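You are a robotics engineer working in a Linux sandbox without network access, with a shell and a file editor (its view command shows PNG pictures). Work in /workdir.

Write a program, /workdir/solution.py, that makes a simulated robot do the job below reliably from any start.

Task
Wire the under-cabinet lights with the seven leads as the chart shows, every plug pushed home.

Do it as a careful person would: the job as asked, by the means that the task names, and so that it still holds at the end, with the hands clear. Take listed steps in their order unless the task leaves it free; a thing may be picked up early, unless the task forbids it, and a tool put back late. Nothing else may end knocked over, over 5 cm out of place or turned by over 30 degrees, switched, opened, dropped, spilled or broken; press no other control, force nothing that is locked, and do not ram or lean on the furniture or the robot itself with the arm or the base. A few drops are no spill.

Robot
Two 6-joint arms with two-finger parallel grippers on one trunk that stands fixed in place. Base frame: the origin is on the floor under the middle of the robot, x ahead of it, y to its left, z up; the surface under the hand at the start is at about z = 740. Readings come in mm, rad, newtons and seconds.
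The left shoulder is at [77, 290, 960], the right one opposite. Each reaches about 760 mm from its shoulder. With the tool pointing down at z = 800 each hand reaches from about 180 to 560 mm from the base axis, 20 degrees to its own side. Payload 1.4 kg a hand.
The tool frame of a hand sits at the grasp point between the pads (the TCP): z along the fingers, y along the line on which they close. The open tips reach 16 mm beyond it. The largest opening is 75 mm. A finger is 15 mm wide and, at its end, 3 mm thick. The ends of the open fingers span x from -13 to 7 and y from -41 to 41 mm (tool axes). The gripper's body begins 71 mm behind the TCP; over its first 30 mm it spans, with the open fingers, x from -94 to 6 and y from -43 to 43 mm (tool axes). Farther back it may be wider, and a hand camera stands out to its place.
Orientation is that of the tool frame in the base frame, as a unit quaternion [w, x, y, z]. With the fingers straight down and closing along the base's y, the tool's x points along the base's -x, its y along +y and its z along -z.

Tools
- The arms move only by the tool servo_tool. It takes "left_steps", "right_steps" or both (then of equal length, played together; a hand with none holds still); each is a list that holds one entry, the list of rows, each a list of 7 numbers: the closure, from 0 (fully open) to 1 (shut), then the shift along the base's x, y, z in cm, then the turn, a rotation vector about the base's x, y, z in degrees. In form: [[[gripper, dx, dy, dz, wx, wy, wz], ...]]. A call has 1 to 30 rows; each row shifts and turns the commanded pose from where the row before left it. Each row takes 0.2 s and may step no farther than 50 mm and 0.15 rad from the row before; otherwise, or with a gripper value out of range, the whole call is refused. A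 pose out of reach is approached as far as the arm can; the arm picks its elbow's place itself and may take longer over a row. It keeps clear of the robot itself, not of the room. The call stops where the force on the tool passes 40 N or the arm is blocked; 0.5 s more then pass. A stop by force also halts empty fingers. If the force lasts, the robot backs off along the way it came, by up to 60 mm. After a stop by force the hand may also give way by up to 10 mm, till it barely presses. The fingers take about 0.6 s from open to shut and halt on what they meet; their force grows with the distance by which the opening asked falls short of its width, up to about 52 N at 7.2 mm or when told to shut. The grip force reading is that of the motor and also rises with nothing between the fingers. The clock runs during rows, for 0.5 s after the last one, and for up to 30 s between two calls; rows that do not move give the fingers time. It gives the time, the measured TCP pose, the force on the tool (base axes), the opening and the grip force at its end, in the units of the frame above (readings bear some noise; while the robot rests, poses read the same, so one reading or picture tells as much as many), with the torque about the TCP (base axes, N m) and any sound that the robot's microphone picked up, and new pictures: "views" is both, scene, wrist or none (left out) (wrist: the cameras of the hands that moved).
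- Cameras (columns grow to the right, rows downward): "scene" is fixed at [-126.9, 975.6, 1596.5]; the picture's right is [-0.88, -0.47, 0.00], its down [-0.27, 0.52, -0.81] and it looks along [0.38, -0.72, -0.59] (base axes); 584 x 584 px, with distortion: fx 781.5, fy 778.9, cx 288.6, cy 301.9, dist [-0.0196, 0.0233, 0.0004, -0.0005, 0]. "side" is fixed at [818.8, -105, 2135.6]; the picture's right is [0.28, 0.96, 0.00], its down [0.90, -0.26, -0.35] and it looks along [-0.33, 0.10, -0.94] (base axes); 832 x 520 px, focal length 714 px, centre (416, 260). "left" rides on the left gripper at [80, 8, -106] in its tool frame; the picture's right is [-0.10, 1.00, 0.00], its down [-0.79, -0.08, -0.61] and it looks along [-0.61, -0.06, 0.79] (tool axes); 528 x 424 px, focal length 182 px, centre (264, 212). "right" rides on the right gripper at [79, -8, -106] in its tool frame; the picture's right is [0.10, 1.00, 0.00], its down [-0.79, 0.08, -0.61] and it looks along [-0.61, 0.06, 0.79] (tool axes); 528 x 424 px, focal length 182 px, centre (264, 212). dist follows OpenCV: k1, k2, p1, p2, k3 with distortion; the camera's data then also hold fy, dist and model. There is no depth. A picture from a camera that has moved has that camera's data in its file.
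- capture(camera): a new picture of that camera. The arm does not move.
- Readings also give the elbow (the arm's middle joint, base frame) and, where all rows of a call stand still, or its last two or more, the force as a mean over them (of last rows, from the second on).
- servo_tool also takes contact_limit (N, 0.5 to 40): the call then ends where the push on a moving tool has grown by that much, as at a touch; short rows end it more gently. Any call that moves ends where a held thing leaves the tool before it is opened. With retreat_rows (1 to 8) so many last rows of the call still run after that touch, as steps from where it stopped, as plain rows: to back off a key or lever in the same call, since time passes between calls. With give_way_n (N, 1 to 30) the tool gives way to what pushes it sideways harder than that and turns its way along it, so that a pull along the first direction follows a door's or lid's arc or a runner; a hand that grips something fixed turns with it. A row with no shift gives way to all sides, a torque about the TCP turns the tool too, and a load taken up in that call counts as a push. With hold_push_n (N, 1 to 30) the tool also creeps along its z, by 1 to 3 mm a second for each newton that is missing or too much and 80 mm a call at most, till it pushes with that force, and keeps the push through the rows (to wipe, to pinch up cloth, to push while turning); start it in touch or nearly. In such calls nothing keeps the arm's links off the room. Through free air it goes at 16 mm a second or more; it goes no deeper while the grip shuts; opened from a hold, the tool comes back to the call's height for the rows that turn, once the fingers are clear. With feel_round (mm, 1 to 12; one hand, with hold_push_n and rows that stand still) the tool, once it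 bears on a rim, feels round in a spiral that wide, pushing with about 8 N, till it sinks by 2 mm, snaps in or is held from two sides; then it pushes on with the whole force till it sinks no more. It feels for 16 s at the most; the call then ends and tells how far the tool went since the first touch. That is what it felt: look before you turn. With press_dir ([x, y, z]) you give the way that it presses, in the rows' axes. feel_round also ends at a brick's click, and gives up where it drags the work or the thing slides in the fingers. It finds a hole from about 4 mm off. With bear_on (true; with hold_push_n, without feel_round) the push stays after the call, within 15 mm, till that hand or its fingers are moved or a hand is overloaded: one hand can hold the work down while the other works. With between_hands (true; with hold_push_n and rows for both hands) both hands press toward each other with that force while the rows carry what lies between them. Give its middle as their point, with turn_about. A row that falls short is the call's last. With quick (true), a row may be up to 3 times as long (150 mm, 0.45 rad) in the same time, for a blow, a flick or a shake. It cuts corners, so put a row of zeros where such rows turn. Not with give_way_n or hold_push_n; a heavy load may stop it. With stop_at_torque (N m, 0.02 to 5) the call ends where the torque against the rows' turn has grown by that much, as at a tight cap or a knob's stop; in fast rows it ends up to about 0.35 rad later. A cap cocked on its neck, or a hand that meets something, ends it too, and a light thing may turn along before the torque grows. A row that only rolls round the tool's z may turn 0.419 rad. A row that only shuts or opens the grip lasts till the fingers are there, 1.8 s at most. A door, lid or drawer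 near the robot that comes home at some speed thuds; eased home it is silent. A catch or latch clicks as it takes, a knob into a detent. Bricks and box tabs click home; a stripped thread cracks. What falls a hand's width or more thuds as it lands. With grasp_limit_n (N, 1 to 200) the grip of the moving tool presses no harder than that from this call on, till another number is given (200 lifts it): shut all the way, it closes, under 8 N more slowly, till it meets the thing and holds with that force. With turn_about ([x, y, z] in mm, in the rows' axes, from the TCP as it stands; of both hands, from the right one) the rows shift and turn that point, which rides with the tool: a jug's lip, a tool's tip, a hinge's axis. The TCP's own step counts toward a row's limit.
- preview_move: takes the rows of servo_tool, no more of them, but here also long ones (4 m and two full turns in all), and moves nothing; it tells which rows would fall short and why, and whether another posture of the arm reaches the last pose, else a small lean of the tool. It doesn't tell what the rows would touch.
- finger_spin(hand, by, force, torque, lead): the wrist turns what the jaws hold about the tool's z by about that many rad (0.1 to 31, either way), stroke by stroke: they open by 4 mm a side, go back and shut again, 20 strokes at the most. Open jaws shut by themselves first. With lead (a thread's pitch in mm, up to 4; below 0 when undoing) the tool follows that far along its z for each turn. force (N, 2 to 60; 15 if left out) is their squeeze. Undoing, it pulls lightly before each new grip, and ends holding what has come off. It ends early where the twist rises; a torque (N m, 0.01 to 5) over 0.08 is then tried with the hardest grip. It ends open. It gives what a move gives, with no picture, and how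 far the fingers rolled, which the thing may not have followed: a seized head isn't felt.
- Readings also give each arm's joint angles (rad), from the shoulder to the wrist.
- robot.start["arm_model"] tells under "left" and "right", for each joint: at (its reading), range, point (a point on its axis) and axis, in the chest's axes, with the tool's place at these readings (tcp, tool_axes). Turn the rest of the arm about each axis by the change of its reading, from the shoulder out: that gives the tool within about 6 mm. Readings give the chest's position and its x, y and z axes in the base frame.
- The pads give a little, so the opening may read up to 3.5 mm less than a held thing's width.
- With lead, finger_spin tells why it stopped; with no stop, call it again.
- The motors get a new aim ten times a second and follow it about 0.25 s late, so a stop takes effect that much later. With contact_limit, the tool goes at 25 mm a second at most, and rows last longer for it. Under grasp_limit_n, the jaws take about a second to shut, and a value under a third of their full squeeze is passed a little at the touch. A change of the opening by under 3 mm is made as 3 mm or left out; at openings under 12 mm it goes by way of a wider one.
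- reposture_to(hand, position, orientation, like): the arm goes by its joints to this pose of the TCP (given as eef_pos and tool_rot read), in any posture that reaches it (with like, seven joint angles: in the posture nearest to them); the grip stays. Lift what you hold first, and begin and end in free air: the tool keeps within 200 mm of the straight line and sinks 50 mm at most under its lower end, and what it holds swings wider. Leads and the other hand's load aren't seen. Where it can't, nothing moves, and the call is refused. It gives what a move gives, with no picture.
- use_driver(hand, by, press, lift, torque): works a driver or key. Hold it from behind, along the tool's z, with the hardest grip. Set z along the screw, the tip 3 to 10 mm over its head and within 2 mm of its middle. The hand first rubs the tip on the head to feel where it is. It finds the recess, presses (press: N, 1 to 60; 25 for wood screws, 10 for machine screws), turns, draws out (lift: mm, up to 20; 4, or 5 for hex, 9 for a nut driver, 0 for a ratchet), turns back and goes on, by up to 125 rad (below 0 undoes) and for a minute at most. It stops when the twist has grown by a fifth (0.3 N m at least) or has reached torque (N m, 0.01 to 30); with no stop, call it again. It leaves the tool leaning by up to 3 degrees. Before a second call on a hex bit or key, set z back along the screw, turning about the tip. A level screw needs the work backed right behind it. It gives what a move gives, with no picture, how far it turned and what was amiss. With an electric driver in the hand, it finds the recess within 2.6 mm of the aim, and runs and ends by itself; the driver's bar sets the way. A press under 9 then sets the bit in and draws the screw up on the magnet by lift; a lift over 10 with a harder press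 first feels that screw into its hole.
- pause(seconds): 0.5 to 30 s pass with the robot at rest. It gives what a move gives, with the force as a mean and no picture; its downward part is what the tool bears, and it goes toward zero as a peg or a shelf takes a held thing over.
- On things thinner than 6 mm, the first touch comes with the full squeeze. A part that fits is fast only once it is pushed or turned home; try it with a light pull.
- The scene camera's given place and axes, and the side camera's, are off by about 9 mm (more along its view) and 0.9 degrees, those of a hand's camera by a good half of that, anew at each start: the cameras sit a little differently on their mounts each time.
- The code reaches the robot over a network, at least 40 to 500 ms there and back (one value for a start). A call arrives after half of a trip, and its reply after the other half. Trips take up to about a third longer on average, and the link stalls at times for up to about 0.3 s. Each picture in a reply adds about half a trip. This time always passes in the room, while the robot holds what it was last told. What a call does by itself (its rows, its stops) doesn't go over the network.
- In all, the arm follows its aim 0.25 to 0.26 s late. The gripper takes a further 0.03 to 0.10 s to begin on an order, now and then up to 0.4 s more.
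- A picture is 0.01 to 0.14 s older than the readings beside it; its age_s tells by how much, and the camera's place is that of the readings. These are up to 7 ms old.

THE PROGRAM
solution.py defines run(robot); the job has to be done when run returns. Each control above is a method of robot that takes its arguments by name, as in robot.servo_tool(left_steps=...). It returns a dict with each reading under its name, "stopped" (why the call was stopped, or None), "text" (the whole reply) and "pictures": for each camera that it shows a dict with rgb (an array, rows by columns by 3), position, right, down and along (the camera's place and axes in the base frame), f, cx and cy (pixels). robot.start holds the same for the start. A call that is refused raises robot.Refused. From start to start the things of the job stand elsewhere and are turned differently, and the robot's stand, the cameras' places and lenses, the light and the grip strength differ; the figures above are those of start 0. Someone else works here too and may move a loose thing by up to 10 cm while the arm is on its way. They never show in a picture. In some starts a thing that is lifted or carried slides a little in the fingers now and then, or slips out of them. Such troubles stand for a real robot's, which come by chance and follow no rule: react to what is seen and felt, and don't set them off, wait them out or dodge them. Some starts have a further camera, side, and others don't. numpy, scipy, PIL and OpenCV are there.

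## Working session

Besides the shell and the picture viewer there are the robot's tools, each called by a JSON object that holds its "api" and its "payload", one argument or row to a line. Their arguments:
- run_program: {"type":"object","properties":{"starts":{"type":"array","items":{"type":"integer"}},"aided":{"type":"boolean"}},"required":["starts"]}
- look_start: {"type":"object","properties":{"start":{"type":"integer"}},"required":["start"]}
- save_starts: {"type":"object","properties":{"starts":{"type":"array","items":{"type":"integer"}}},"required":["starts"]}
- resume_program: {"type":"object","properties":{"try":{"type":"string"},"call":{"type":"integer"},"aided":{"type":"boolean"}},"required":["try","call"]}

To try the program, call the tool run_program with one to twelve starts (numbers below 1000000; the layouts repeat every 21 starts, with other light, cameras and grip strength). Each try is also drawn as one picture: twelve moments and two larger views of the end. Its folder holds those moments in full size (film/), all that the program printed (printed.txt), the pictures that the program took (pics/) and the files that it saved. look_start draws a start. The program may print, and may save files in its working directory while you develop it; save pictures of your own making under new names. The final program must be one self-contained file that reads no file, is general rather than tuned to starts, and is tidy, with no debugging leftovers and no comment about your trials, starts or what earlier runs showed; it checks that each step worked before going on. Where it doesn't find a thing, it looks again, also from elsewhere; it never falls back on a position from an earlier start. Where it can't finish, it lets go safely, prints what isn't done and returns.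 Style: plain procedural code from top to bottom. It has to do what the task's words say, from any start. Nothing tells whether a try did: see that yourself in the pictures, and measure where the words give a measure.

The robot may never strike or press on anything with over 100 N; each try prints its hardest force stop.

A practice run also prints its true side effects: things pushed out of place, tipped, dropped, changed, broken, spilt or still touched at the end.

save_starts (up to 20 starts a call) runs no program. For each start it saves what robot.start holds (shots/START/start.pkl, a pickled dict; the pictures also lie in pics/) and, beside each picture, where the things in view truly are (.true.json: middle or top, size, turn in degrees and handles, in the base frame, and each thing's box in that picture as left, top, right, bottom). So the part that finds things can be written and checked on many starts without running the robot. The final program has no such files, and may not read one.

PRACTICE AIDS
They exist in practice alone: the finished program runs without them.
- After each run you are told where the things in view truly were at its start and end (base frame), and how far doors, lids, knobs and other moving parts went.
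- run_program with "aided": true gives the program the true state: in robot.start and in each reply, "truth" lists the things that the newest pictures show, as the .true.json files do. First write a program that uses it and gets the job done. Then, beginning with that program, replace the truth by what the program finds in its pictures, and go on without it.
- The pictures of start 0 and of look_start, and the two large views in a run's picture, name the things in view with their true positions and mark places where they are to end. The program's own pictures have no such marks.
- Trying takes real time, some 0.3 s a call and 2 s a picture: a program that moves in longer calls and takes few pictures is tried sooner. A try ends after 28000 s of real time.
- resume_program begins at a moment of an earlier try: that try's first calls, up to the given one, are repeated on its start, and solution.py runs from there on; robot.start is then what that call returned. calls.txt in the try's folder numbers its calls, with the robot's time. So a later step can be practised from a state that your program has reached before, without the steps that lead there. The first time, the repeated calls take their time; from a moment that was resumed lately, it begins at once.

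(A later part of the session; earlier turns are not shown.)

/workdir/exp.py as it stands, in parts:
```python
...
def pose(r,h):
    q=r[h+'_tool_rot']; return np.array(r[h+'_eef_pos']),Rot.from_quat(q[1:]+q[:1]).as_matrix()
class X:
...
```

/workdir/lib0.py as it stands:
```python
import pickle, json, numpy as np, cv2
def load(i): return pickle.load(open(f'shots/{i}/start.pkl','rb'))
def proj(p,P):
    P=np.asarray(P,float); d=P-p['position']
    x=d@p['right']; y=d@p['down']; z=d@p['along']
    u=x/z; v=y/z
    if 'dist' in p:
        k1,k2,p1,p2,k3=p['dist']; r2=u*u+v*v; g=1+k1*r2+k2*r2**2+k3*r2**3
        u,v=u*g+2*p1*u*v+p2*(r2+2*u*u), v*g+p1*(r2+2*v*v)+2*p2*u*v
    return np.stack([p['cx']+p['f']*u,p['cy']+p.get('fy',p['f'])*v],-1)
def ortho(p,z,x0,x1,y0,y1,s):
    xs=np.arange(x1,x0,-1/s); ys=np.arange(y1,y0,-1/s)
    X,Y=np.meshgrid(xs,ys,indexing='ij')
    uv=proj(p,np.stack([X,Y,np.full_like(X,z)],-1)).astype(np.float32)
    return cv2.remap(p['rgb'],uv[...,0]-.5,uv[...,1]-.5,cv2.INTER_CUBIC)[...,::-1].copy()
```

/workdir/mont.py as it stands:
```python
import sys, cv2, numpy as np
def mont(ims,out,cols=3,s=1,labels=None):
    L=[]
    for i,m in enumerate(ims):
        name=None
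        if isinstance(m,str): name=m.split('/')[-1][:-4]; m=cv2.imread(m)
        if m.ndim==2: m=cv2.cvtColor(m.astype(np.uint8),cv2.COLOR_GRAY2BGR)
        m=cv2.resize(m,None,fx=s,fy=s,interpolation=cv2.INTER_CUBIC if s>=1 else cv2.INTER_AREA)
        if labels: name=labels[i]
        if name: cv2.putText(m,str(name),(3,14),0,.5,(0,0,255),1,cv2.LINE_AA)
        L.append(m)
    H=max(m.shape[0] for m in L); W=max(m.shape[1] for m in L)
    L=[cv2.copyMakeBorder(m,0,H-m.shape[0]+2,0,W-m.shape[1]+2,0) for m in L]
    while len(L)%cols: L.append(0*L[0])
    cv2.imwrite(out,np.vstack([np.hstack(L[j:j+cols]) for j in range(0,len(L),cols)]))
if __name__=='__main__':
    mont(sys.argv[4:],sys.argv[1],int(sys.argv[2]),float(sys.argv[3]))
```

View /workdir/v/a.png

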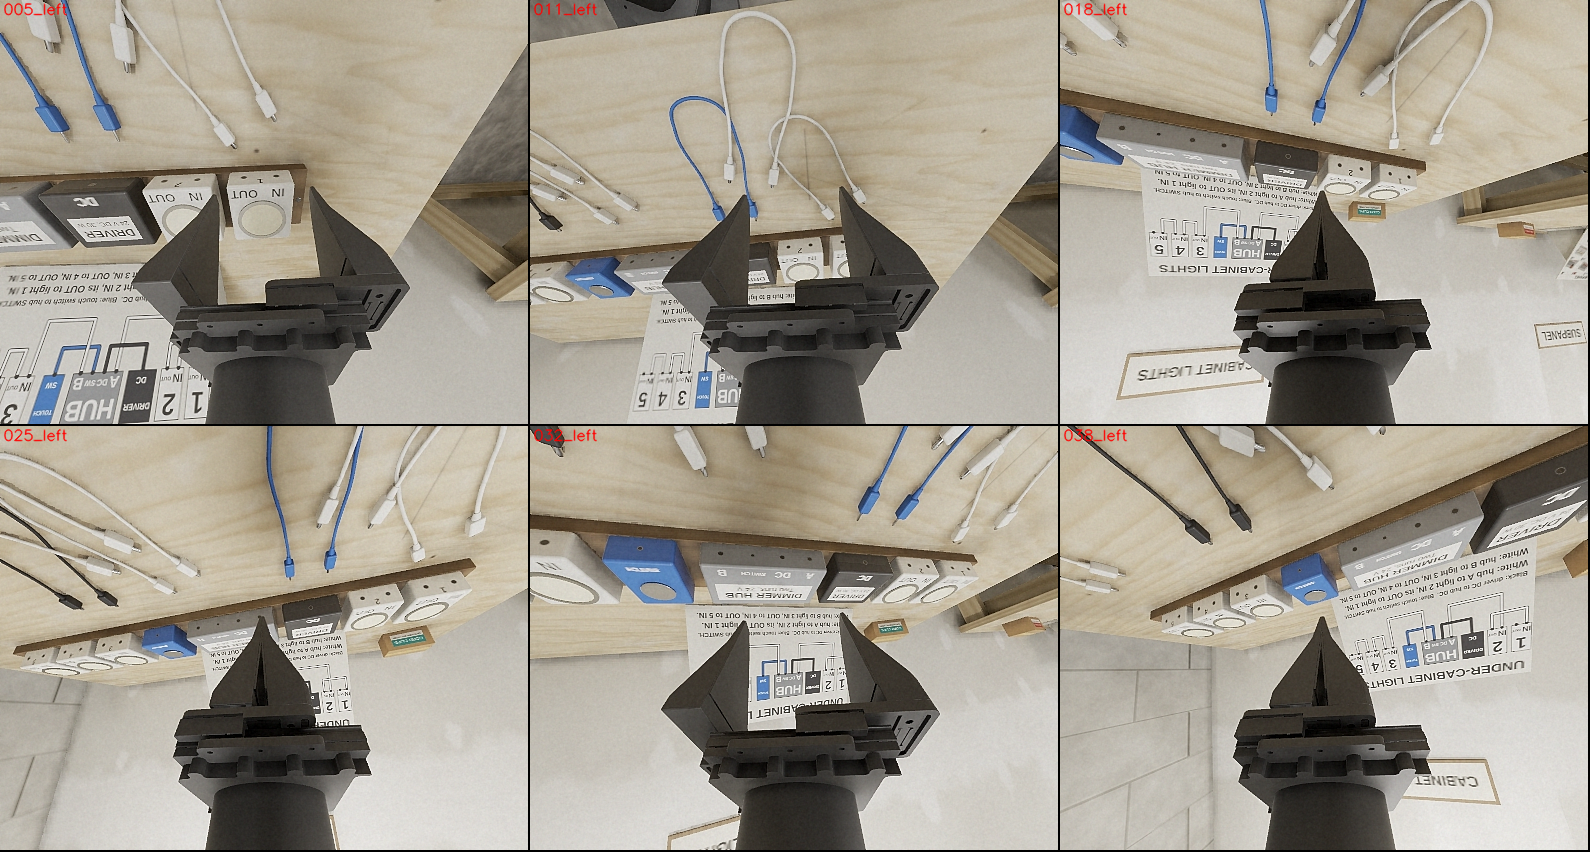

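```bash
cd /workdir; cat > sfm.py <<'E'
import pickle, sys, numpy as np, cv2
from scipy.spatial.transform import Rotation as Rot
from scipy.optimize import least_squares
from scipy.sparse import lil_matrix
from lib0 import *
def views(run):
    log=pickle.load(open(f'runs/{run}/log.pkl','rb')); V=[]
    for r in log:
        for h in ('left','right'):
            if h in r.get('pictures',{}):
                p=r['pictures'][h]; R=np.array([p['right'],p['down'],p['along']]).T; R=Rot.from_matrix(R).as_matrix()
                V.append(dict(h=h,rgb=p['rgb'],R=R,t=p['position'],q=np.array(r[h+'_joint angles']),gap=r[h+'_finger_gap'],r=r))
    return log,V
F=181.8; C=np.array([263.5,211.5])
if __name__=='__main__':
    run=sys.argv[1]; log,V=views(run); n=len(V)
    sift=cv2.SIFT_create(1500,contrastThreshold=.015)
    for v in V:
        g=cv2.cvtColor(v['rgb'],cv2.COLOR_RGB2GRAY); m=np.full(g.shape,255,np.uint8)
        dark=cv2.morphologyEx((g<95).astype(np.uint8),cv2.MORPH_OPEN,np.ones((3,3)))
        dark[:180]=0; dark[:,:120]=0; dark[:,420:]=0; m[cv2.dilate(dark,np.ones((13,13)))>0]=0; m[290:,150:390]=0
        k,d=sift.detectAndCompute(cv2.resize(g,None,fx=2,fy=2,interpolation=cv2.INTER_CUBIC),cv2.resize(m,None,fx=2,fy=2))
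        keep=[i for i,a in enumerate(k) if a.size<14]
        v['uv']=(np.array([k[i].pt for i in keep])-.25+.5)/2-.5; v['d']=d[keep]
        r=np.c_[(v['uv']-C)/F,np.ones(len(keep))]; v['ray']=r/np.linalg.norm(r,axis=1)[:,None]
    M=[]; bf=cv2.BFMatcher()
    for i in range(n):
        for j in range(i):
            a,b=V[i],V[j]
            if np.linalg.norm(a['t']-b['t'])>330: continue
            m=[(x.queryIdx,x.trainIdx) for x,y in bf.knnMatch(a['d'],b['d'],k=2) if x.distance<.8*y.distance]
            if len(m)<12: continue
            m=np.array(m); ra=a['ray'][m[:,0]]@a['R'].T; rb=b['ray'][m[:,1]]@b['R'].T
            ok=np.sum(ra*rb,1)>.5; m=m[ok]
            if len(m)<12: continue
            E,inl=cv2.findEssentialMat(a['uv'][m[:,0]],b['uv'][m[:,1]],F,tuple(C),cv2.RANSAC,.999,.7)
            if inl is None or inl.sum()<14: continue
            M+=[(i,p,j,q) for p,q in m[inl[:,0]>0]]
    par={}
    def find(x):
        while par.setdefault(x,x)!=x: x=par[x]
        return x
    mem={}
    for i,p,j,q in M:
        a,b=find((i,p)),find((j,q))
        if a==b: continue
        sa,sb=mem.setdefault(a,{a[0]}),mem.setdefault(b,{b[0]})
        if sa&sb: continue
        par[a]=b; sb|=sa
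    T={}
    for x in list(par): T.setdefault(find(x),[]).append(x)
    T=[t for t in T.values() if len(t)>=3]; print(len(M),len(T))
    ci=np.array([i for t in T for i,p in t]); pi=np.array([k for k,t in enumerate(T) for _ in t]); uv=np.array([V[i]['uv'][p] for t in T for i,p in t])
    R=np.array([v['R'] for v in V]); t=np.array([v['t'] for v in V]); R0=R.copy(); t0=t.copy()
    rays=np.einsum('nij,nj->ni',R[ci],np.c_[(uv-C)/F,np.ones(len(uv))]); rays/=np.linalg.norm(rays,axis=1)[:,None]
    P=np.zeros((len(T),3))
    for k in range(len(T)):
        s=pi==k; A=np.eye(3)-rays[s][:,:,None]*rays[s][:,None]; g=(t[ci[s]]+rays[s]*330).mean(0)
        P[k]=np.linalg.solve(A.sum(0)+.01*np.eye(3),np.einsum('nij,nj->i',A,t[ci[s]])+.01*g)
    def skew(v):
        z=0*v[:,0]; return np.stack([z,-v[:,2],v[:,1],v[:,2],z,-v[:,0],-v[:,1],v[:,0],z],1).reshape(-1,3,3)
    for it,sc in enumerate(np.r_[np.geomspace(30,.4,30),[.4]*25]):
        d=P[pi]-t[ci]; c=np.einsum('nji,nj->ni',R[ci],d); z=np.maximum(c[:,2],20)
        e=F*c[:,:2]/z[:,None]+C-uv; w=1/(1+(e**2).sum(1)/sc**2)/max(sc,.4)**2*(c[:,2]>30)
        J=np.zeros((len(e),2,3)); J[:,0,0]=J[:,1,1]=F/z; J[:,:,2]=-F*c[:,:2]/z[:,None]**2
        Jp=J@R[ci].transpose(0,2,1); Jc=np.concatenate([-Jp,Jp@skew(d)],2)
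        Hp=np.zeros((len(T),3,3)); np.add.at(Hp,pi,w[:,None,None]*Jp.transpose(0,2,1)@Jp); Hp+=1e-4*np.eye(3)
        gp=np.zeros((len(T),3)); np.add.at(gp,pi,np.einsum('n,nij,ni->nj',w,Jp,e))
        Hc=np.zeros((n,6,6)); np.add.at(Hc,ci,w[:,None,None]*Jc.transpose(0,2,1)@Jc); gc=np.zeros((n,6)); np.add.at(gc,ci,np.einsum('n,nij,ni->nj',w,Jc,e))
        pr=np.r_[[1/10**2]*3,[1/.06**2]*3]; Hc+=np.diag(pr); gc+=pr*np.c_[t-t0,Rot.from_matrix(R@R0.transpose(0,2,1)).as_rotvec()]
        W=np.zeros((n,6,len(T),3)); W[ci,:,pi,:]=w[:,None,None]*Jc.transpose(0,2,1)@Jp; Hi=np.linalg.inv(Hp)
        Y=np.einsum('akpi,pij->akpj',W,Hi).reshape(6*n,-1); W=W.reshape(6*n,-1)
        from scipy.linalg import block_diag
        S=block_diag(*Hc)-Y@W.T; dc=-np.linalg.solve(S,gc.ravel()-Y@gp.ravel())
        dp=-np.einsum('pij,pj->pi',Hi,gp+(W.T@dc).reshape(-1,3)); dc=dc.reshape(n,6)
        P+=dp; t+=dc[:,:3]; R=Rot.from_rotvec(dc[:,3:]).as_matrix()@R
    en=np.linalg.norm(e,axis=1); print('median',np.median(en),'inl',(en<1).mean(),np.bincount(ci[en<1],minlength=n))
    dr=np.degrees(Rot.from_matrix(R0.transpose(0,2,1)@R).as_rotvec()); dt=np.einsum('nji,nj->ni',R0,t-t0)
    for h in ('left','right'):
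        s=np.array([v['h']==h for v in V])&(np.bincount(ci[en<1],minlength=n)>15); print(h,dr[s].mean(0).round(2),dr[s].std(0).round(2),dt[s].mean(0).round(1),dt[s].std(0).round(1))
    pickle.dump(dict(R=R,t=t,P=P,ci=ci,pi=pi,uv=uv,en=en),open(f'runs/{run}/sfm.pkl','wb'))
E
for r in 7 3 11; do time python3 sfm.py 003_start$r; done 2>&1 | grep -v '^$\|user\|sys'
```

```text
29817 2844
median 0.3907270707991237 inl 0.5566631689401889 [ 32  40  21 108  27 201 154 175  38 269 100 199 149 210 185 288 215  84
  70 220 193 173 189 215  77  91 171 177 312 330 219 181  28 141 210  21
  64 100  51 147 171  21 170  80 242 162  61  92 143 295 348 141  37  93
 373 316 158 143 116 117 195 200]
left [ 0.14  0.08 -0.94] [0.34 0.51 0.9 ] [ 1.4  0.8 -3.3] [2.6 1.9 2.3]
right [ 0.53 -1.02  0.35] [0.82 2.43 1.27] [-1.3 -0.9  3.8] [5.1 2.1 3.9]
real	2m32.573s
29313 2964
median 0.4211305837573142 inl 0.5853151010701546 [ 95  59  71 155  91 299 288 199 129 278 188 204 157 278 204 362 281 136
 126 324 243 214 190 262  95 119 186 187 350 326 100 171  21 144 178  30
 101  80  53 174 156  50 184  65 208 193  67  69 171 248 243  93  28  66
 176 181  97  69  64 107  60 102]
left [-0.06 -1.86  3.52] [0.41 0.53 0.92] [ 2.5 -2.9 -2.6] [3.9 1.8 2.3]
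right [ 0.54  0.4  -1.1 ] [0.42 1.8  1.06] [-2.6  2.7  3.5] [7.2 2.2 6.2]
real	2m48.241s
32435 3048
median 0.36872839393143086 inl 0.5905160693893088 [ 37  91  35 125  39 212 249 253  80 247 197 227 193 272 214 311 203  68
  67 321  89 283 107 246 122 228  96 175 239 190 140 135  31  87 236  42
 206 109 100 323 196 134 306 120 210 165 104 124 232 245 241 222  90 175
 243 265 229 149 116 307 165 196]
left [-0.52 -3.38  5.1 ] [0.23 0.33 0.59] [ 4.6 -5.9 -2.1] [6.6 2.3 3.3]
right [ 0.64  2.15 -1.29] [0.93 0.61 0.9 ] [-4.9  5.2  0.8] [6.7 2.3 2.7]
real	2m44.325s
```

```bash
cd /workdir; cat > t1.py <<'E'
from sfm import *
run='003_start11'; log,V=views(run); S=pickle.load(open(f'runs/{run}/sfm.pkl','rb'))
good=np.bincount(S['pi'][S['en']<.7],minlength=len(S['P']))>=4; P=S['P'][good]
s=2.2
top=np.full((int(500*s),int(700*s),3),255,np.uint8); side=np.full((int(150*s),int(700*s),3),255,np.uint8)
for p in P:
    if 250<p[0]<750 and 700<p[2]<850:
        c=tuple(int(x) for x in cv2.applyColorMap(np.uint8([[(p[2]-720)*2.5]]),cv2.COLORMAP_JET)[0,0])
        cv2.circle(top,(int((450-p[1])*s),int((750-p[0])*s)),2,c,-1)
        if abs(p[1]-100)<300: cv2.circle(side,(int((p[0]-400)*s*2),int((850-p[2])*s)),1,c,-1)
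def med(G,sel):
    L=[]
    for i in sel:
        c=(G-S['t'][i])@S['R'][i]; uv=(F*c[...,:2]/c[...,2:]+C).astype(np.float32)
        im=V[i]['rgb'].astype(np.float32); im[250:,140:400]=np.nan
        o=cv2.remap(im,uv[...,0],uv[...,1],cv2.INTER_LINEAR,borderValue=(np.nan,)*3); o[np.linalg.norm(c,axis=-1)>280]=np.nan; L.append(o)
    return np.nan_to_num(np.nanmedian(L,0))[...,::-1].astype(np.uint8)
sel=[i for i,v in enumerate(V) if v['h']=='left']
X,Y=np.meshgrid(np.arange(640,460,-1/s),np.arange(450,-250,-1/s),indexing='ij')
out=[med(np.stack([X,Y,0*X+z],-1),sel) for z in (790,)]
cv2.imwrite('v/a.png',np.vstack([top[250:700,:out[0].shape[1]],side[:,:out[0].shape[1]],out[0][:,:top.shape[1]]]))
E
python3 t1.py 2>&1 | tail -3
```

```text
/workdir/t1.py:17: RuntimeWarning: All-NaN slice encountered
  return np.nan_to_num(np.nanmedian(L,0))[...,::-1].astype(np.uint8)
```

View /workdir/v/a.png

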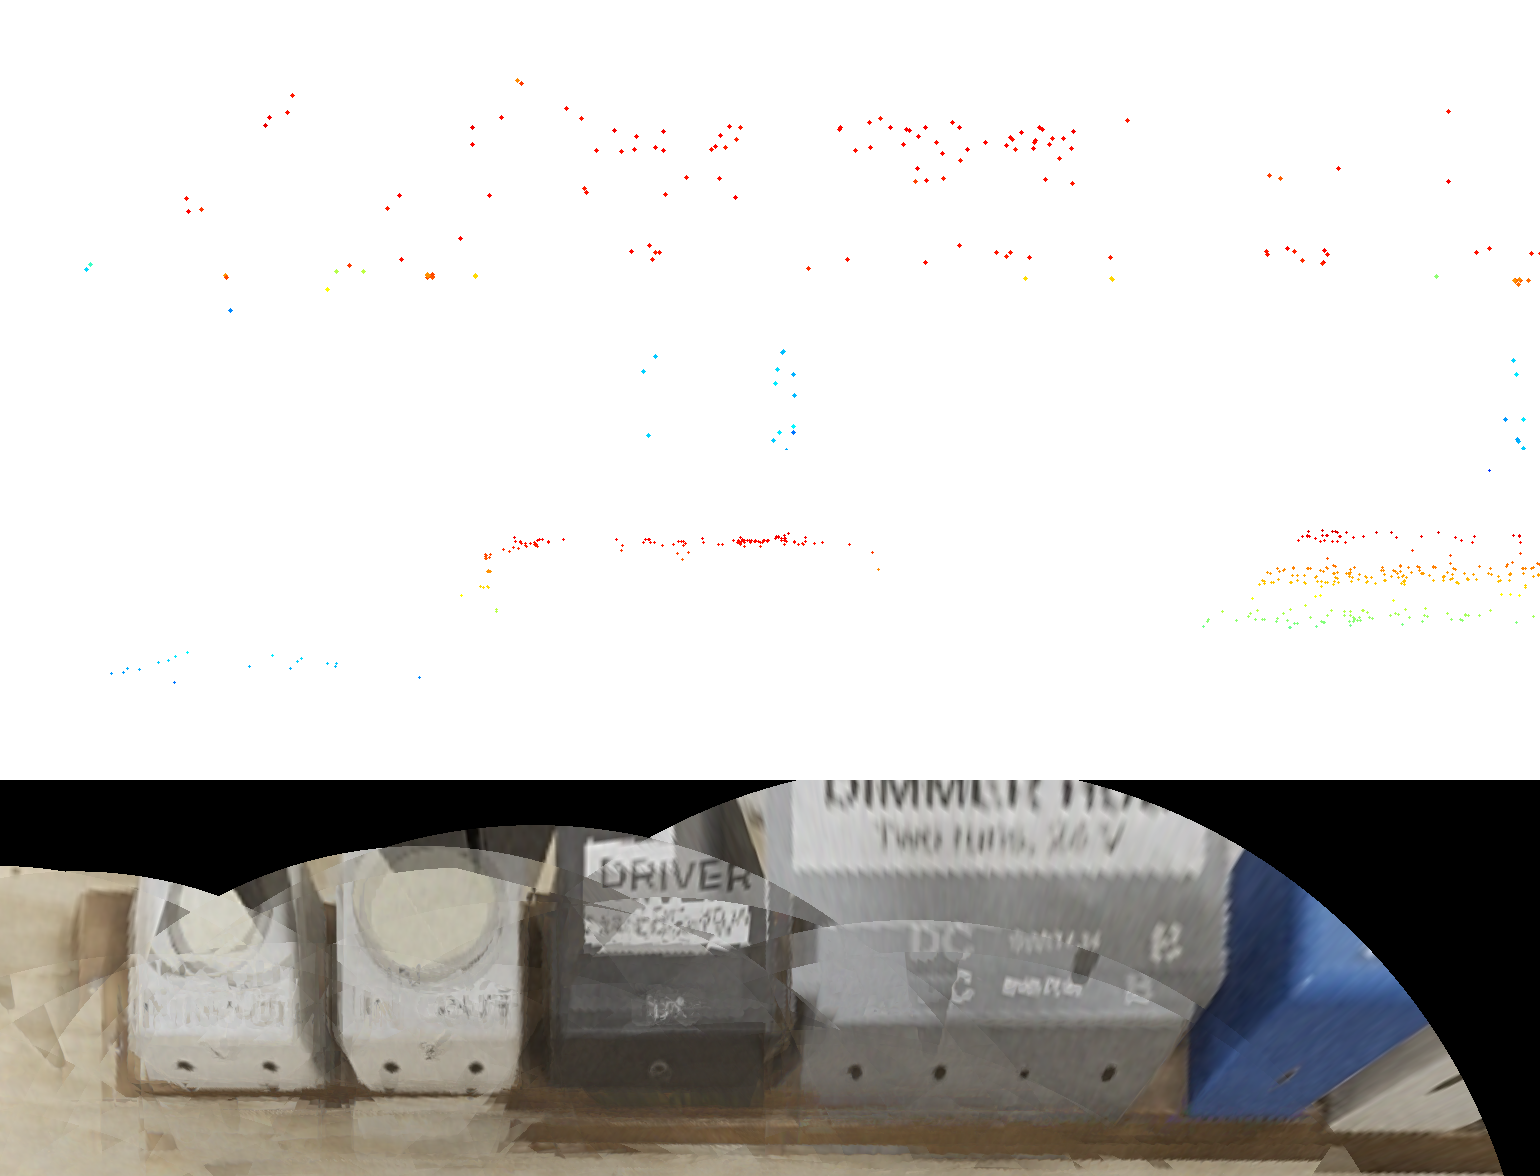

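```bash
cd /workdir; cat > t1.py <<'E'
from sfm import *
import warnings; warnings.simplefilter('ignore')
run='003_start11'; log,V=views(run); S=pickle.load(open(f'runs/{run}/sfm.pkl','rb'))
s=1.7
def med(G,sel,dm):
    L=[]
    for i in sel:
        c=(G-S['t'][i])@S['R'][i]; uv=(F*c[...,:2]/c[...,2:]+C).astype(np.float32)
        im=V[i]['rgb'].astype(np.float32); im[250:,140:400]=np.nan
        o=cv2.remap(im,uv[...,0],uv[...,1],cv2.INTER_LINEAR,borderValue=(np.nan,)*3); o[(np.linalg.norm(c,axis=-1)>dm)|(abs(G[...,1]-S['t'][i][1])>170)]=np.nan; L.append(o)
    return np.nan_to_num(np.nanmedian(L,0))[...,::-1].astype(np.uint8)
sel=range(len(V))
X,Y=np.meshgrid(np.arange(640,490,-1/s),np.arange(450,-560,-1/s),indexing='ij')
a=med(np.stack([X,Y,0*X+812],-1),sel,400)
Z,Y=np.meshgrid(np.arange(830,735,-1/s),np.arange(450,-560,-1/s),indexing='ij')
b=med(np.stack([0*Z+511,Y,Z],-1),sel,300)
o=np.vstack([a,b])
for y in range(450,-560,-50): cv2.putText(o,str(y),(int((450-y)*s),a.shape[0]+10),0,.4,(0,0,255)); cv2.line(o,(int((450-y)*s),a.shape[0]),(int((450-y)*s),a.shape[0]+15),(0,0,255))
cv2.imwrite('v/a.png',o)
E
python3 t1.py 2>&1 | tail -3
```

```text
(no output)
```

View /workdir/v/a.png

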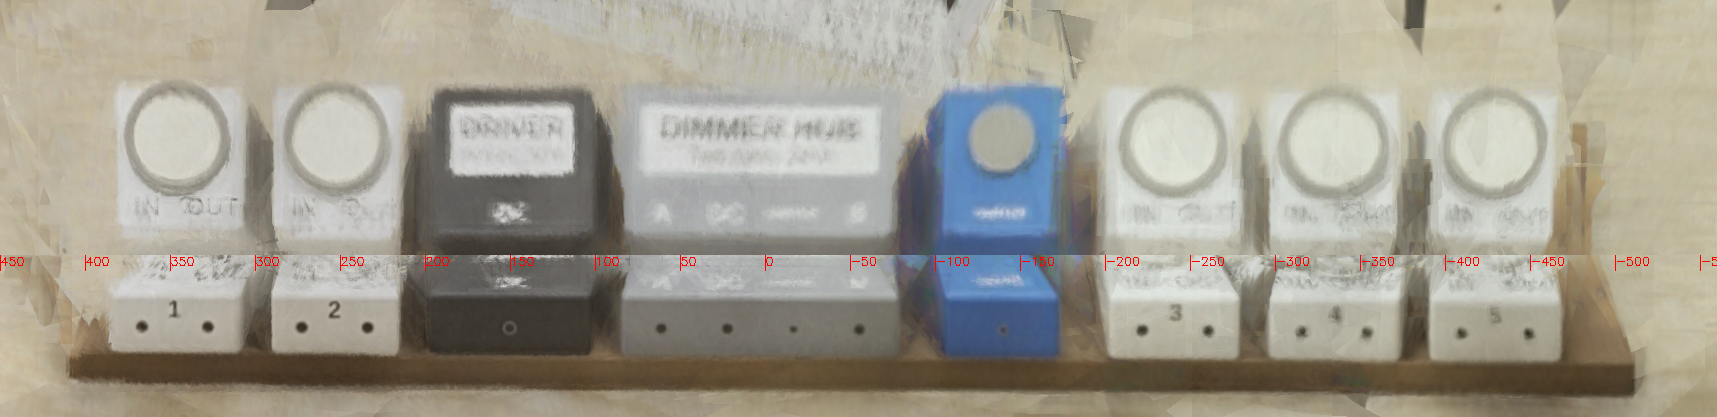

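```bash
cd /workdir; cat > t1.py <<'E'
from sfm import *
from mont import mont
run='003_start11'; log,V=views(run); S=pickle.load(open(f'runs/{run}/sfm.pkl','rb'))
ims=[];lab=[]
for y in (253,150,0,-140):
    P=np.array([511,y,790]); c=np.einsum('nji,nj->ni',S['R'],P-S['t']); uv=F*c[:,:2]/c[:,2:]+C
    d=np.linalg.norm(c,axis=1)+1000*((uv[:,1]>195)|(abs(uv[:,0]-264)>180))
    for i in np.argsort(d)[:2]:
        ims.append(cv2.getRectSubPix(V[i]['rgb'],(130,80),tuple(uv[i]))[::-1,::-1,::-1].copy()); lab.append(int(d[i]))
mont(ims,'v/a.png',4,3.2,lab)
E
python3 t1.py 2>&1 | tail -3
```

```text
(no output)
```

View /workdir/v/a.png

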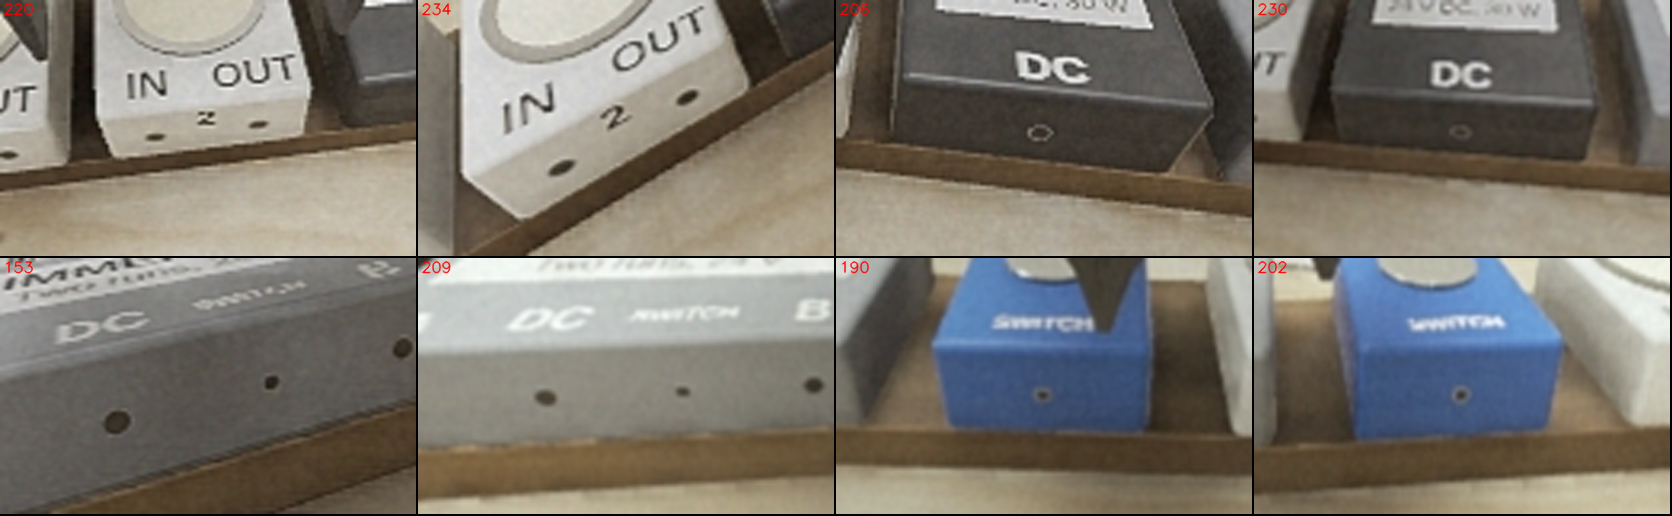

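```bash
cd /workdir; cat > bfit.py <<'E'
from sfm import *
from scipy.linalg import block_diag
TH=dict(zs=778,zb=762,zt=799,bx=-6,ds=20,hs=40,c0=355,c1=258,c2=152,c4=-146,c5=-250,c6=-347,c7=-444,wl=40,wd=50,wh=85,ws=35,
 ldw=38,ld0=42,ld1=85,lhw=72,lh0=42,lh1=85,rx=58,rr=27,rz=801,sx=62,sr=19,sz=802,by0=418,by1=-510,dep=92,zd=799,zh=799,zw=799)
COL=dict(l=(200,198,192),h=(135,137,140),d=(58,56,54),s=(50,100,175),b=(115,85,55),t=(205,190,160),w=(230,230,230),g=(160,158,150),c=(225,222,200))
def boxes(T):
    return [(T['c0'],T['wl'],'l',T['zt']),(T['c1'],T['wl'],'l',T['zt']),(T['c2'],T['wd'],'d',T['zd']),(0,T['wh'],'h',T['zh']),(T['c4'],T['ws'],'s',T['zw']),(T['c5'],T['wl'],'l',T['zt']),(T['c6'],T['wl'],'l',T['zt']),(T['c7'],T['wl'],'l',T['zt'])]
def feats(T):
    dots=[];E=[]
    def line(a,b,n,out,ci,co,tag):
        a,b=np.array(a,float),np.array(b,float)
        for f in (np.arange(n)+.5)/n: E.append((a+(b-a)*f,(b-a)/np.linalg.norm(b-a),np.array(out,float),np.subtract(COL[co],COL[ci]),tag))
    for c,w,k,zt in boxes(T):
        for o in {'l':(T['ds'],-T['ds']),'h':T['hs']*np.array([1.5,.5,-.5,-1.5])}.get(k,(0,)): dots.append((0,c+o,T['zs']))
        line((0,c-w+5,T['zb']),(0,c+w-5,T['zb']),8 if k=='h' else 4,(0,0,-1),k,'b','bot'+k)
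        for s in (1,-1):
            if k!='d': line((6,c+s*w,zt),(60,c+s*w,zt),4,(0,s,0),k,'b','top'+k); line((0,c+s*w,T['zb']+3),(0,c+s*w,zt-8),3,(0,s,0),k,'b','vert'+k)
        if k in 'dh':
            a,b,u=T['l%s0'%k],T['l%s1'%k],T['l%sw'%k]
            line((a,c-u+3,zt),(a,c+u-3,zt),8,(-1,0,0),'w',k,'lab'); line((b,c-u+3,zt),(b,c+u-3,zt),8,(1,0,0),'w',k,'lab')
            for s in (1,-1): line((a+3,c+s*u,zt),(b-3,c+s*u,zt),3,(0,s,0),'w',k,'lab')
        else:
            x,r,z=(T['rx'],T['rr'],T['rz']) if k=='l' else (T['sx'],T['sr'],T['sz'])
            for a in np.arange(12)*np.pi/6:
                if k=='s' and np.cos(a)<-.1: continue
                n=np.array([np.cos(a),np.sin(a),0]); E.append((np.array([x,c,z])+r*n,np.array([-n[1],n[0],0]),n,np.subtract(COL['g'],COL['c']) if k=='l' else np.subtract(COL['s'],COL['g']),'ring'+k))
    line((T['bx'],T['by1'],740),(T['bx'],T['by0'],740),50,(0,0,-1),'b','t','bat')
    for y,s in ((T['by0'],1),(T['by1'],-1)): line((T['bx'],y,743),(T['bx'],y,T['zb']),3,(0,s,0),'b','t','end')
    return np.array(dots),[np.array(x) for x in zip(*E)]
def pr(R,t,P):
    c=(P-t)@R; return F*c[...,:2]/np.maximum(c[...,2:],1)+C
def samp(im,uv):
    uv=uv.astype(np.float32); sh=uv.shape[:-1]; uv=uv.reshape(-1,sh[-1],2)
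    return cv2.remap(im,uv[...,0],uv[...,1],cv2.INTER_CUBIC,borderMode=cv2.BORDER_REPLICATE).reshape(sh+im.shape[2:])
def free(v):
    g=cv2.cvtColor(v['rgb'],cv2.COLOR_RGB2GRAY); m=np.zeros(g.shape,np.uint8); 
    if v['gap']>40: P=[[(215,175),(225,185),(228,290),(120,290),(150,240)],[(310,175),(300,185),(305,290),(420,290),(385,240)]]
    else: P=[[(255,175),(272,175),(325,265),(325,290),(200,290),(205,265)]]
    for p in P: cv2.fillPoly(m,[np.array(p)],1)
    m[272:,120:420]=1; m[:4]=m[-4:]=m[:,:4]=m[:,-4:]=1
    return 1-cv2.dilate(m,np.ones((9,9)))
def hidden(T,t,P):
    d=t-P; h=np.zeros(len(P),bool)
    for c,w,k,zt in boxes(T):
        lo=np.array([1.5,c-w+1.5,T['zb']]); hi=np.array([T['dep'],c+w-1.5,zt-1.5]); a=(lo-P)/d; b=(hi-P)/d
        h|=np.maximum(np.minimum(a,b).max(1),0)<np.maximum(a,b).min(1)
    return h
def measure(v,R,t,T,rad):
    dots,(P,Tn,O,dc,tag)=feats(T); im=v['im']; out=[]
    def vis(P):
        uv=pr(R,t,P); ok=(((P-t)@R)[:,2]>40)&(uv>0).all(1)&(uv<[527,423]).all(1); i=np.clip(uv,0,[527,423]).astype(int)
        return ok&(v['free'][i[:,1],i[:,0]]>0)&~hidden(T,t,P),uv
    ok,uv=vis(dots); g=np.arange(-24,25)*.5
    for i in np.where(ok)[0]:
        d=t-dots[i]; dist=np.linalg.norm(d)
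        if -d[0]/dist<.4 or dist>330: continue
        G=dots[i]+np.stack(np.broadcast_arrays(0,g[:,None],g[None]),-1); p=samp(im,pr(R,t,G)).mean(2)
        s=2.4 if i in(7,9) else 4
        r=cv2.GaussianBlur(p,(0,0),s*1.6)-cv2.GaussianBlur(p,(0,0),s)
        if i==4: r=-r
        if i==9: r=samp(im,pr(R,t,G)); r=r[...,2]-r[...,0]; r=cv2.GaussianBlur(r,(0,0),6)-cv2.GaussianBlur(r,(0,0),3.5)
        m=np.hypot(*np.meshgrid(g,g))<min(8,max(3,rad*dist/F)); a,b=np.unravel_index(np.argmax(np.where(m,r,-1e9)),r.shape)
        if r[a,b]<(.7 if i==4 else 2.5) or r[a,b]<r[a-1:a+2,b-1:b+2].max(): continue
        f=lambda x:.5*(x[0]-x[2])/(x[0]-2*x[1]+x[2])
        q=pr(R,t,dots[i]+[0,g[a]+.5*f(r[a-1:a+2,b]),g[b]+.5*f(r[a,b-1:b+2])])
        out+=[(i,1,0,q[0],2.),(i,0,1,q[1],2.)]
    ok,uv=vis(P); tn=pr(R,t,P+Tn)-uv; n=np.c_[-tn[:,1],tn[:,0]]; n/=np.linalg.norm(n,axis=1)[:,None]+1e-9
    o=np.sum((pr(R,t,P+O)-uv)*n,1); n*=np.sign(o)[:,None]; ok&=abs(o)>.15
    for i in np.where(ok)[0]:
        if tag[i][:3] in('top','ver','end') and (t-P[i])@O[i]>-5: continue
        s=np.arange(-rad-1,rad+1.01,.5); G=uv[i]+s[None,:,None]*n[i]+np.arange(-2,3)[:,None,None]*np.array([-n[i,1],n[i,0]])*.8
        p=samp(im,G).mean(0)@dc[i]/np.linalg.norm(dc[i]); d=p[2:]-p[:-2]; k=1+np.argmax(d[1:-1])
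        if d[k]<8 or d[k]<max(d[k-1],d[k+1]): continue
        x=s[k+1]+.25*(d[k-1]-d[k+1])/(d[k-1]-2*d[k]+d[k+1]-1e-9)
        out.append((16+i,*n[i],n[i]@uv[i]+x,1.))
    return np.array(out).reshape(-1,5)
def allp(T): d,e=feats(T); return np.r_[d,e[0]]
def jac(R,t,P,n):
    d=P-t; c=d@R; J=np.c_[n,-np.sum(n*c[:,:2],1)/c[:,2]]*F/c[:,2:]@R.T
    return J,np.c_[-J,np.cross(J,d)]
if __name__=='__main__':
    VV=[]
    for run,b0 in (('003_start11',(511,3,13)),('003_start7',None),('003_start3',None)):
        log,V=views(run); S=pickle.load(open(f'runs/{run}/sfm.pkl','rb'))
        for i,v in enumerate(V): v.update(im=cv2.GaussianBlur(v['rgb'].astype(np.float32),(0,0),.6),free=free(v),Rb=S['R'][i].copy(),tb=S['t'][i].copy(),run=run)
        if b0 is None:
            Ps=[]
            for v in V:
                a=v['rgb'].astype(int); m=cv2.morphologyEx((a[...,2]-a[...,0]>45).astype(np.uint8),cv2.MORPH_OPEN,np.ones((9,9)))
                n,l,st,ce=cv2.connectedComponentsWithStats(m); 
                if n>1: k=1+np.argmax(st[1:,4]); r=v['Rb']@np.r_[(ce[k]-C)/F,1]; Ps.append(v['tb']+r*(800-v['tb'][2])/r[2])
            c=np.median(Ps,0); best=[]
            for dx in range(-60,-9,6):
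              for dy in range(-12,13,6):
                for dz in range(-6,19,6):
                    b=np.array([c[0]+dx,c[1]+146+dy,dz]); best.append((sum(len(measure(v,v['Rb'],v['tb']-b,TH,2)) for v in V[10:55:9]),tuple(b)))
            b0=max(best)[1]; print(run,max(best))
        for v in V: v['tb']=v['tb']-b0; v['t0']=v['tb'].copy(); v['R0']=v['Rb'].copy()
        VV+=V
    T=dict(TH); keys=[k for k in T if k not in('dep','hs')]
    for it,rad in enumerate([8,8,6,5,4,3,3,2,2,2,2]):
        for v in VV: v['m']=measure(v,v['Rb'],v['tb'],T,rad)
        for sub in range(5):
            A=allp(T); D=np.stack([allp({**T,k:T[k]+1})-A for k in keys],-1); H=np.eye(len(keys))*.05; g=np.zeros(len(keys)); es=[]
            sc=rad*(.7**sub)*.6+.15
            for v in VV:
                m=v['m']; i=m[:,0].astype(int); e=np.sum(pr(v['Rb'],v['tb'],A[i])*m[:,1:3],1)-m[:,3]; w=m[:,4]**2/(1+(e/sc)**2)**2/.4**2; v['e']=e; es+=list(e)
                J,Jc=jac(v['Rb'],v['tb'],A[i],m[:,1:3]); Jt=np.einsum('ni,nik->nk',J,D[i]); p=np.r_[[1/10**2]*3,[1/.05**2]*3]
                Hc=Jc.T*w@Jc+np.diag(p); gc=Jc.T*w@e+p*np.r_[v['tb']-v['t0'],Rot.from_matrix(v['Rb']@v['R0'].T).as_rotvec()]; W=Jt.T*w@Jc; Hi=np.linalg.inv(Hc)
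                H+=Jt.T*w@Jt-W@Hi@W.T; g+=Jt.T*w@e-W@Hi@gc; v['s']=(Hi,gc,W)
            d=-np.linalg.solve(H,g)*(it>=1)
            for k,x in zip(keys,d): T[k]+=x
            for v in VV:
                Hi,gc,W=v['s']; x=-Hi@(gc+W.T@d); v['tb']=v['tb']+x[:3]; v['Rb']=Rot.from_rotvec(x[3:]).as_matrix()@v['Rb']
        print(it,len(es),np.median(np.abs(es)))
    print({k:round(float(x),2) for k,x in T.items()})
    tag=np.r_[['dot']*16,feats(T)[1][4]]; i=np.concatenate([v['m'][:,0] for v in VV]).astype(int); e=np.concatenate([v['e'] for v in VV])
    for k in np.unique(tag): s=tag[i]==k; print(k,s.sum(),np.median(e[s]).round(2),np.median(abs(e[s])).round(2),end='; ')
    print([int(100*np.mean(abs(v['e'])<.5)) if len(v['e']) else 0 for v in VV])
    pickle.dump((T,[{k:v[k] for k in ('h','q','R','t','Rb','tb','run','gap','e','m')}|dict(cov=v['s'][0],p=v['r'][v['h']+'_eef_pos'],rot=v['r'][v['h']+'_tool_rot'],truth=v['r'].get('truth')) for v in VV]),open('bfit.pkl','wb'))
E
time python3 bfit.py
```

```text
003_start7 (465, (np.float64(499.42851035936485), np.float64(99.53476857443086), np.float64(12.0)))
003_start3 (463, (np.float64(548.0468122789863), np.float64(53.432238770091374), np.float64(12.0)))
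0 22691 1.0796979590641627
1 23643 0.1719842302425718
2 24699 0.12308103257171865
3 24671 0.11367808458149398
4 24721 0.10830386717080387
5 24699 0.10469483531340984
6 24700 0.1050182669564208
7 24646 0.10101903293833203
8 24638 0.10125947205477814
9 24636 0.10115479627215507
10 24633 0.10151447573534256
{'zs': 780.64, 'zb': 763.2, 'zt': 800.65, 'bx': 2.64, 'ds': 19.9, 'hs': 40.0, 'c0': 353.98, 'c1': 257.4, 'c2': 151.71, 'c4': -146.66, 'c5': -250.31, 'c6': -346.83, 'c7': -443.3, 'wl': 38.14, 'wd': 53.57, 'wh': 82.71, 'ws': 33.26, 'ldw': 38.04, 'ld0': 34.27, 'ld1': 75.88, 'lhw': 72.69, 'lh0': 34.84, 'lh1': 75.75, 'rx': 52.68, 'rr': 26.4, 'rz': 802.9, 'sx': 53.07, 'sr': 19.58, 'sz': 803.67, 'by0': 417.58, 'by1': -526.9, 'dep': 92.0, 'zd': 801.35, 'zh': 801.23, 'zw': 800.59}
bat 5848 0.0 0.06; botd 464 0.35 0.46; both 1053 -0.13 0.6; botl 2002 -0.03 0.11; bots 490 -0.04 0.24; dot 1146 0.02 0.05; end 431 -0.02 0.09; lab 4322 -0.02 0.09; ringl 4197 0.03 0.1; rings 534 0.01 0.12; toph 416 0.1 0.26; topl 1407 -0.02 0.14; tops 371 -0.01 0.13; verth 364 -0.07 0.27; vertl 1233 0.09 0.21; verts 355 0.05 0.28; [92, 95, 95, 94, 95, 95, 96, 91, 84, 98, 88, 82, 88, 84, 89, 90, 94, 94, 90, 93, 91, 94, 100, 90, 94, 84, 90, 91, 89, 89, 86, 92, 97, 96, 88, 100, 97, 92, 91, 95, 94, 96, 95, 86, 96, 94, 92, 87, 93, 92, 88, 90, 96, 96, 88, 93, 93, 95, 94, 93, 90, 92, 95, 94, 95, 86, 89, 91, 88, 88, 88, 95, 92, 90, 88, 92, 83, 95, 90, 92, 94, 93, 92, 87, 91, 88, 90, 87, 87, 92, 87, 91, 85, 93, 96, 94, 99, 60, 100, 100, 97, 94, 93, 100, 100, 94, 97, 83, 93, 90, 96, 90, 91, 91, 90, 100, 87, 89, 88, 94, 94, 89, 93, 88, 83, 96, 82, 90, 87, 65, 87, 72, 91, 90, 78, 82, 78, 87, 93, 93, 93, 91, 86, 92, 91, 78, 94, 88, 85, 84, 88, 86, 86, 90, 86, 86, 92, 92, 96, 93, 96, 90, 91, 94, 98, 100, 96, 86, 92,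 95, 92, 90, 93, 92, 87, 94, 98, 80, 83, 94, 96, 94, 93, 93, 93, 89]
real	0m37.371s
user	0m37.001s
sys	0m0.600s
```

```bash
cd /workdir; cat > kfit.py <<'E'
import pickle, numpy as np
from scipy.spatial.transform import Rotation as Rot
from scipy.optimize import least_squares
from lib0 import load
np.set_printoptions(suppress=True,linewidth=200,precision=2)
T,VV=pickle.load(open('bfit.pkl','rb')); IDX=[0,1,3,4,5,6]
def chain(model,q):
    R=np.eye(3); t=np.array([0,0,960.]); ax=[];pt=[]
    for j in IDX:
        a=np.array(model['axis'][j]); a/=np.linalg.norm(a); p=np.array(model['point'][j])
        ax.append(R@a); pt.append(R@p+t); Ri=Rot.from_rotvec(a*(q[j]-model['at'][j])).as_matrix(); t=t+R@(p-Ri@p); R=R@Ri
    return np.array(ax),np.array(pt),R@model['tcp']+t,R@np.array(model['tool_axes']).T
def prep(v,model):
    ax,pt,p,R=chain(model,v['q']); v['ax'],v['pt']=ax,pt
    ms=[(1,.9,(pt[1]+pt[2])/2),(2,1.0,(pt[2]+pt[3])/2),(3,.45,(pt[3]+pt[4])/2),(4,.4,pt[5]),(5,.6,pt[5]+R[:,2]*50)]
    v['tau']=np.array([sum(ax[j]@np.cross((c-pt[j])/1000,[0,0,-9.81*m]) for k,m,c in ms if k>=j) for j in range(6)])
def pred(v,dq,mount):
    R=np.eye(3); t=np.zeros(3)
    for Ri,p in zip(Rot.from_rotvec(v['ax']*dq[:,None]).as_matrix(),v['pt']): t=t+R@(p-Ri@p); R=R@Ri
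    return R@v['R']@Rot.from_rotvec(mount[3:]).as_matrix(), R@(v['t']+v['R']@mount[:3])+t
if __name__=='__main__':
  for run in ('003_start11','003_start7','003_start3'):
    V=[v for v in VV if v['run']==run]; M=load(int(run[9:]))['arm_model']
    for i,v in enumerate(V): prep(v,M[v['h']]); v['dir']=np.sign(v['q']-[u for u in V[:i+1] if u['h']==v['h']][-2 if i>1 else -1]['q'])[IDX]
    V=[v for v in V if np.mean(abs(v['e'])<.5)>.8 and len(v['e'])>60]
    for mode in (0,1,2,3):
        def res(x,raw=False):
            B=Rot.from_rotvec(x[3:6]).as_matrix(); o=[]
            for v in V:
                a=x[7:37] if v['h']=='left' else x[37:]
                dq=a[:6]+(mode>0)*a[12:18]*v['tau']+(mode>1)*a[18:24]*np.tanh(v['tau']/.05)*(np.arange(6)>2)+(mode>2)*a[24:30]*v['dir']
                R,t=pred(v,dq,a[6:12]); e=np.r_[B.T@(t-x[:3]-[0,0,740])/(1+x[6])+[0,0,740]-v['tb'],Rot.from_matrix(B.T@R@v['Rb'].T).as_rotvec()]
                o.append(e if raw else np.linalg.solve(np.linalg.cholesky(v['cov']+np.diag([.2**2]*3+[.001**2]*3)),e))
            if raw: return np.array(o)
            pa=np.r_[[.04]*6,[4]*3,[.008]*3,[.02]*6,[.01]*12]
            return np.r_[np.ravel(o),x[3:5]/.003,x[7:37]/pa,x[37:]/pa]
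        x=np.zeros(67); x[0]=520; x=least_squares(res,x,loss='soft_l1',f_scale=2,x_scale='jac',max_nfev=12).x; e=res(x,True)
        print(run,mode,'board',x[:3],np.degrees(x[3:6]),'scale %.4f'%x[6],'rms',e[:,:3].std(0),np.degrees(e[:,3:].std(0)))
        if mode in (1,3):
          for a in (x[7:37],x[37:]): print('   dq',np.degrees(a[:6]),'mount',a[6:9],np.degrees(a[9:12]),'comp',np.degrees(a[12:18]),*(('play',np.degrees(a[21:24]),'dir',np.degrees(a[24:])) if mode==3 else ()))
E
time python3 kfit.py
```

```text
003_start11 0 board [500.52   3.73  -5.58] [ 0.04  0.88 -0.3 ] scale 0.0068 rms [0.75 0.72 1.24] [0.13 0.29 0.12]
003_start11 1 board [498.38   4.21  -6.04] [ 0.04  1.17 -0.28] scale 0.0047 rms [1.18 0.75 1.18] [0.2  0.29 0.12]
   dq [ 0.15  0.31 -0.04  0.98 -0.12 -4.39] mount [ 2.16 -8.04 -9.34] [-0.16 -0.68  1.35] comp [0.   0.04 0.02 0.33 0.56 0.  ]
   dq [-1.27  0.29  0.02  1.86 -2.73 -1.82] mount [-3.13  3.92 -5.17] [ 0.04  0.43 -1.59] comp [-0.    0.05  0.02  0.45 -0.43  0.  ]
003_start11 2 board [498.76   4.17  -5.04] [ 0.1   1.13 -0.3 ] scale 0.0051 rms [1.08 0.75 1.19] [0.12 0.36 0.13]
003_start11 3 board [499.46   4.4   -4.41] [ 0.05  1.05 -0.24] scale 0.0053 rms [0.93 0.7  1.18] [0.12 0.28 0.08]
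   dq [ 0.13  0.33 -0.13  0.7  -0.12 -4.68] mount [ 1.51 -7.3  -9.29] [-0.37 -0.48  1.12] comp [0.   0.04 0.   0.24 1.61 0.  ] play [ 0.67 -0.05  0.  ] dir [-0.09  0.    0.05  0.03  0.01  0.01]
   dq [-0.98  0.32 -0.21  1.15 -2.47 -1.87] mount [-4.02  4.33 -5.3 ] [ 0.04  0.34 -1.38] comp [ 0.    0.05 -0.02  0.39  1.63  0.  ] play [ 1.09 -0.15 -0.  ] dir [-0.12  0.    0.08  0.03 -0.1   0.02]
003_start7 0 board [517.44 104.68   0.23] [-0.05 -1.12  0.  ] scale 0.0072 rms [1.91 1.64 2.97] [0.8  0.33 0.28]
003_start7 1 board [518.44 104.49   0.37] [-0.08 -1.25 -0.06] scale 0.0061 rms [1.95 1.87 3.13] [0.79 0.29 0.17]
   dq [-0.48 -0.    0.02  0.09 -0.1   0.33] mount [-1.18  0.24  2.02] [-0.03  0.15 -0.24] comp [ 0.   -0.    0.01  0.21 -1.48 -0.  ]
   dq [-0.37  0.13  0.07  0.04  0.01  0.07] mount [-3.7  -0.4  12.79] [-0.01 -0.54 -0.01] comp [ 0.    0.01  0.02  0.29 -1.3   0.  ]
003_start7 2 board [515.64 104.35  -0.06] [-0.04 -0.94 -0.06] scale 0.0075 rms [1.75 1.48 2.74] [0.64 0.37 0.14]
003_start7 3 board [515.8  104.44  -0.05] [-0.05 -0.87 -0.06] scale 0.0073 rms [1.73 1.36 2.49] [0.59 0.37 0.15]
   dq [-0.37  0.04 -0.03  0.25 -0.47  0.26] mount [-0.59  0.83  1.8 ] [-0.39  0.47 -0.43] comp [-0.   -0.    0.    0.48 -2.12  0.  ] play [ 0.25  0.05 -0.  ] dir [-0.13 -0.06  0.07  0.05 -0.35  0.01]
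   dq [-0.44  0.2   0.02  0.16 -0.21  0.04] mount [-3.8  -0.55 11.43] [-0.33 -0.48  0.03] comp [-0.    0.02  0.01  0.4  -0.42 -0.  ] play [ 0.16 -0.04  0.  ] dir [-0.12 -0.07  0.16  0.13  0.04  0.01]
003_start3 0 board [546.07  48.37  -7.09] [-0.16  1.2  -0.95] scale 0.0025 rms [1.21 1.42 2.71] [0.12 0.39 0.14]
003_start3 1 board [535.5   32.57  -6.59] [-0.12  1.72 -2.03] scale -0.0041 rms [3.66 2.63 4.62] [0.34 0.76 0.21]
   dq [ 2.39  0.34  0.34  1.38  0.51 -1.49] mount [-3.96  1.56  1.15] [ 0.44 -0.78  1.22] comp [ 0.    0.05  0.07 -0.16  0.38  0.  ]
   dq [-1.35  0.29  1.2   1.51  0.12 -0.22] mount [-9.03  6.66 -6.18] [ 0.51  0.63 -0.04] comp [-0.    0.06  0.21 -1.23 -1.2   0.  ]
003_start3 2 board [536.67  30.51  -5.62] [-0.15  1.69 -2.05] scale -0.0023 rms [4.05 2.37 4.43] [0.32 0.78 0.19]
003_start3 3 board [530.79  24.85  -5.22] [-0.36  2.04 -1.69] scale -0.0054 rms [5.31 3.37 4.73] [0.43 0.7  0.31]
   dq [ 2.6   0.11  0.57  0.65  0.36 -1.21] mount [-11.32   0.22  -0.95] [ 0.87 -0.78  0.97] comp [ 0.    0.01  0.1  -0.37 -0.61  0.  ] play [ 0.62 -0.14  0.  ] dir [-0.04  0.07 -0.12 -0.04 -0.08 -0.26]
   dq [-0.91  0.55  0.62  0.93  0.16 -0.38] mount [-18.71   3.44  -8.57] [0.28 0.47 0.01] comp [ 0.    0.05  0.12  0.26 -2.91  0.  ] play [ 0.88  0.35 -0.  ] dir [-0.11  0.23 -0.14 -0.1  -0.08 -0.03]
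real	0m39.292s
user	0m48.603s
sys	0m0.064s
```

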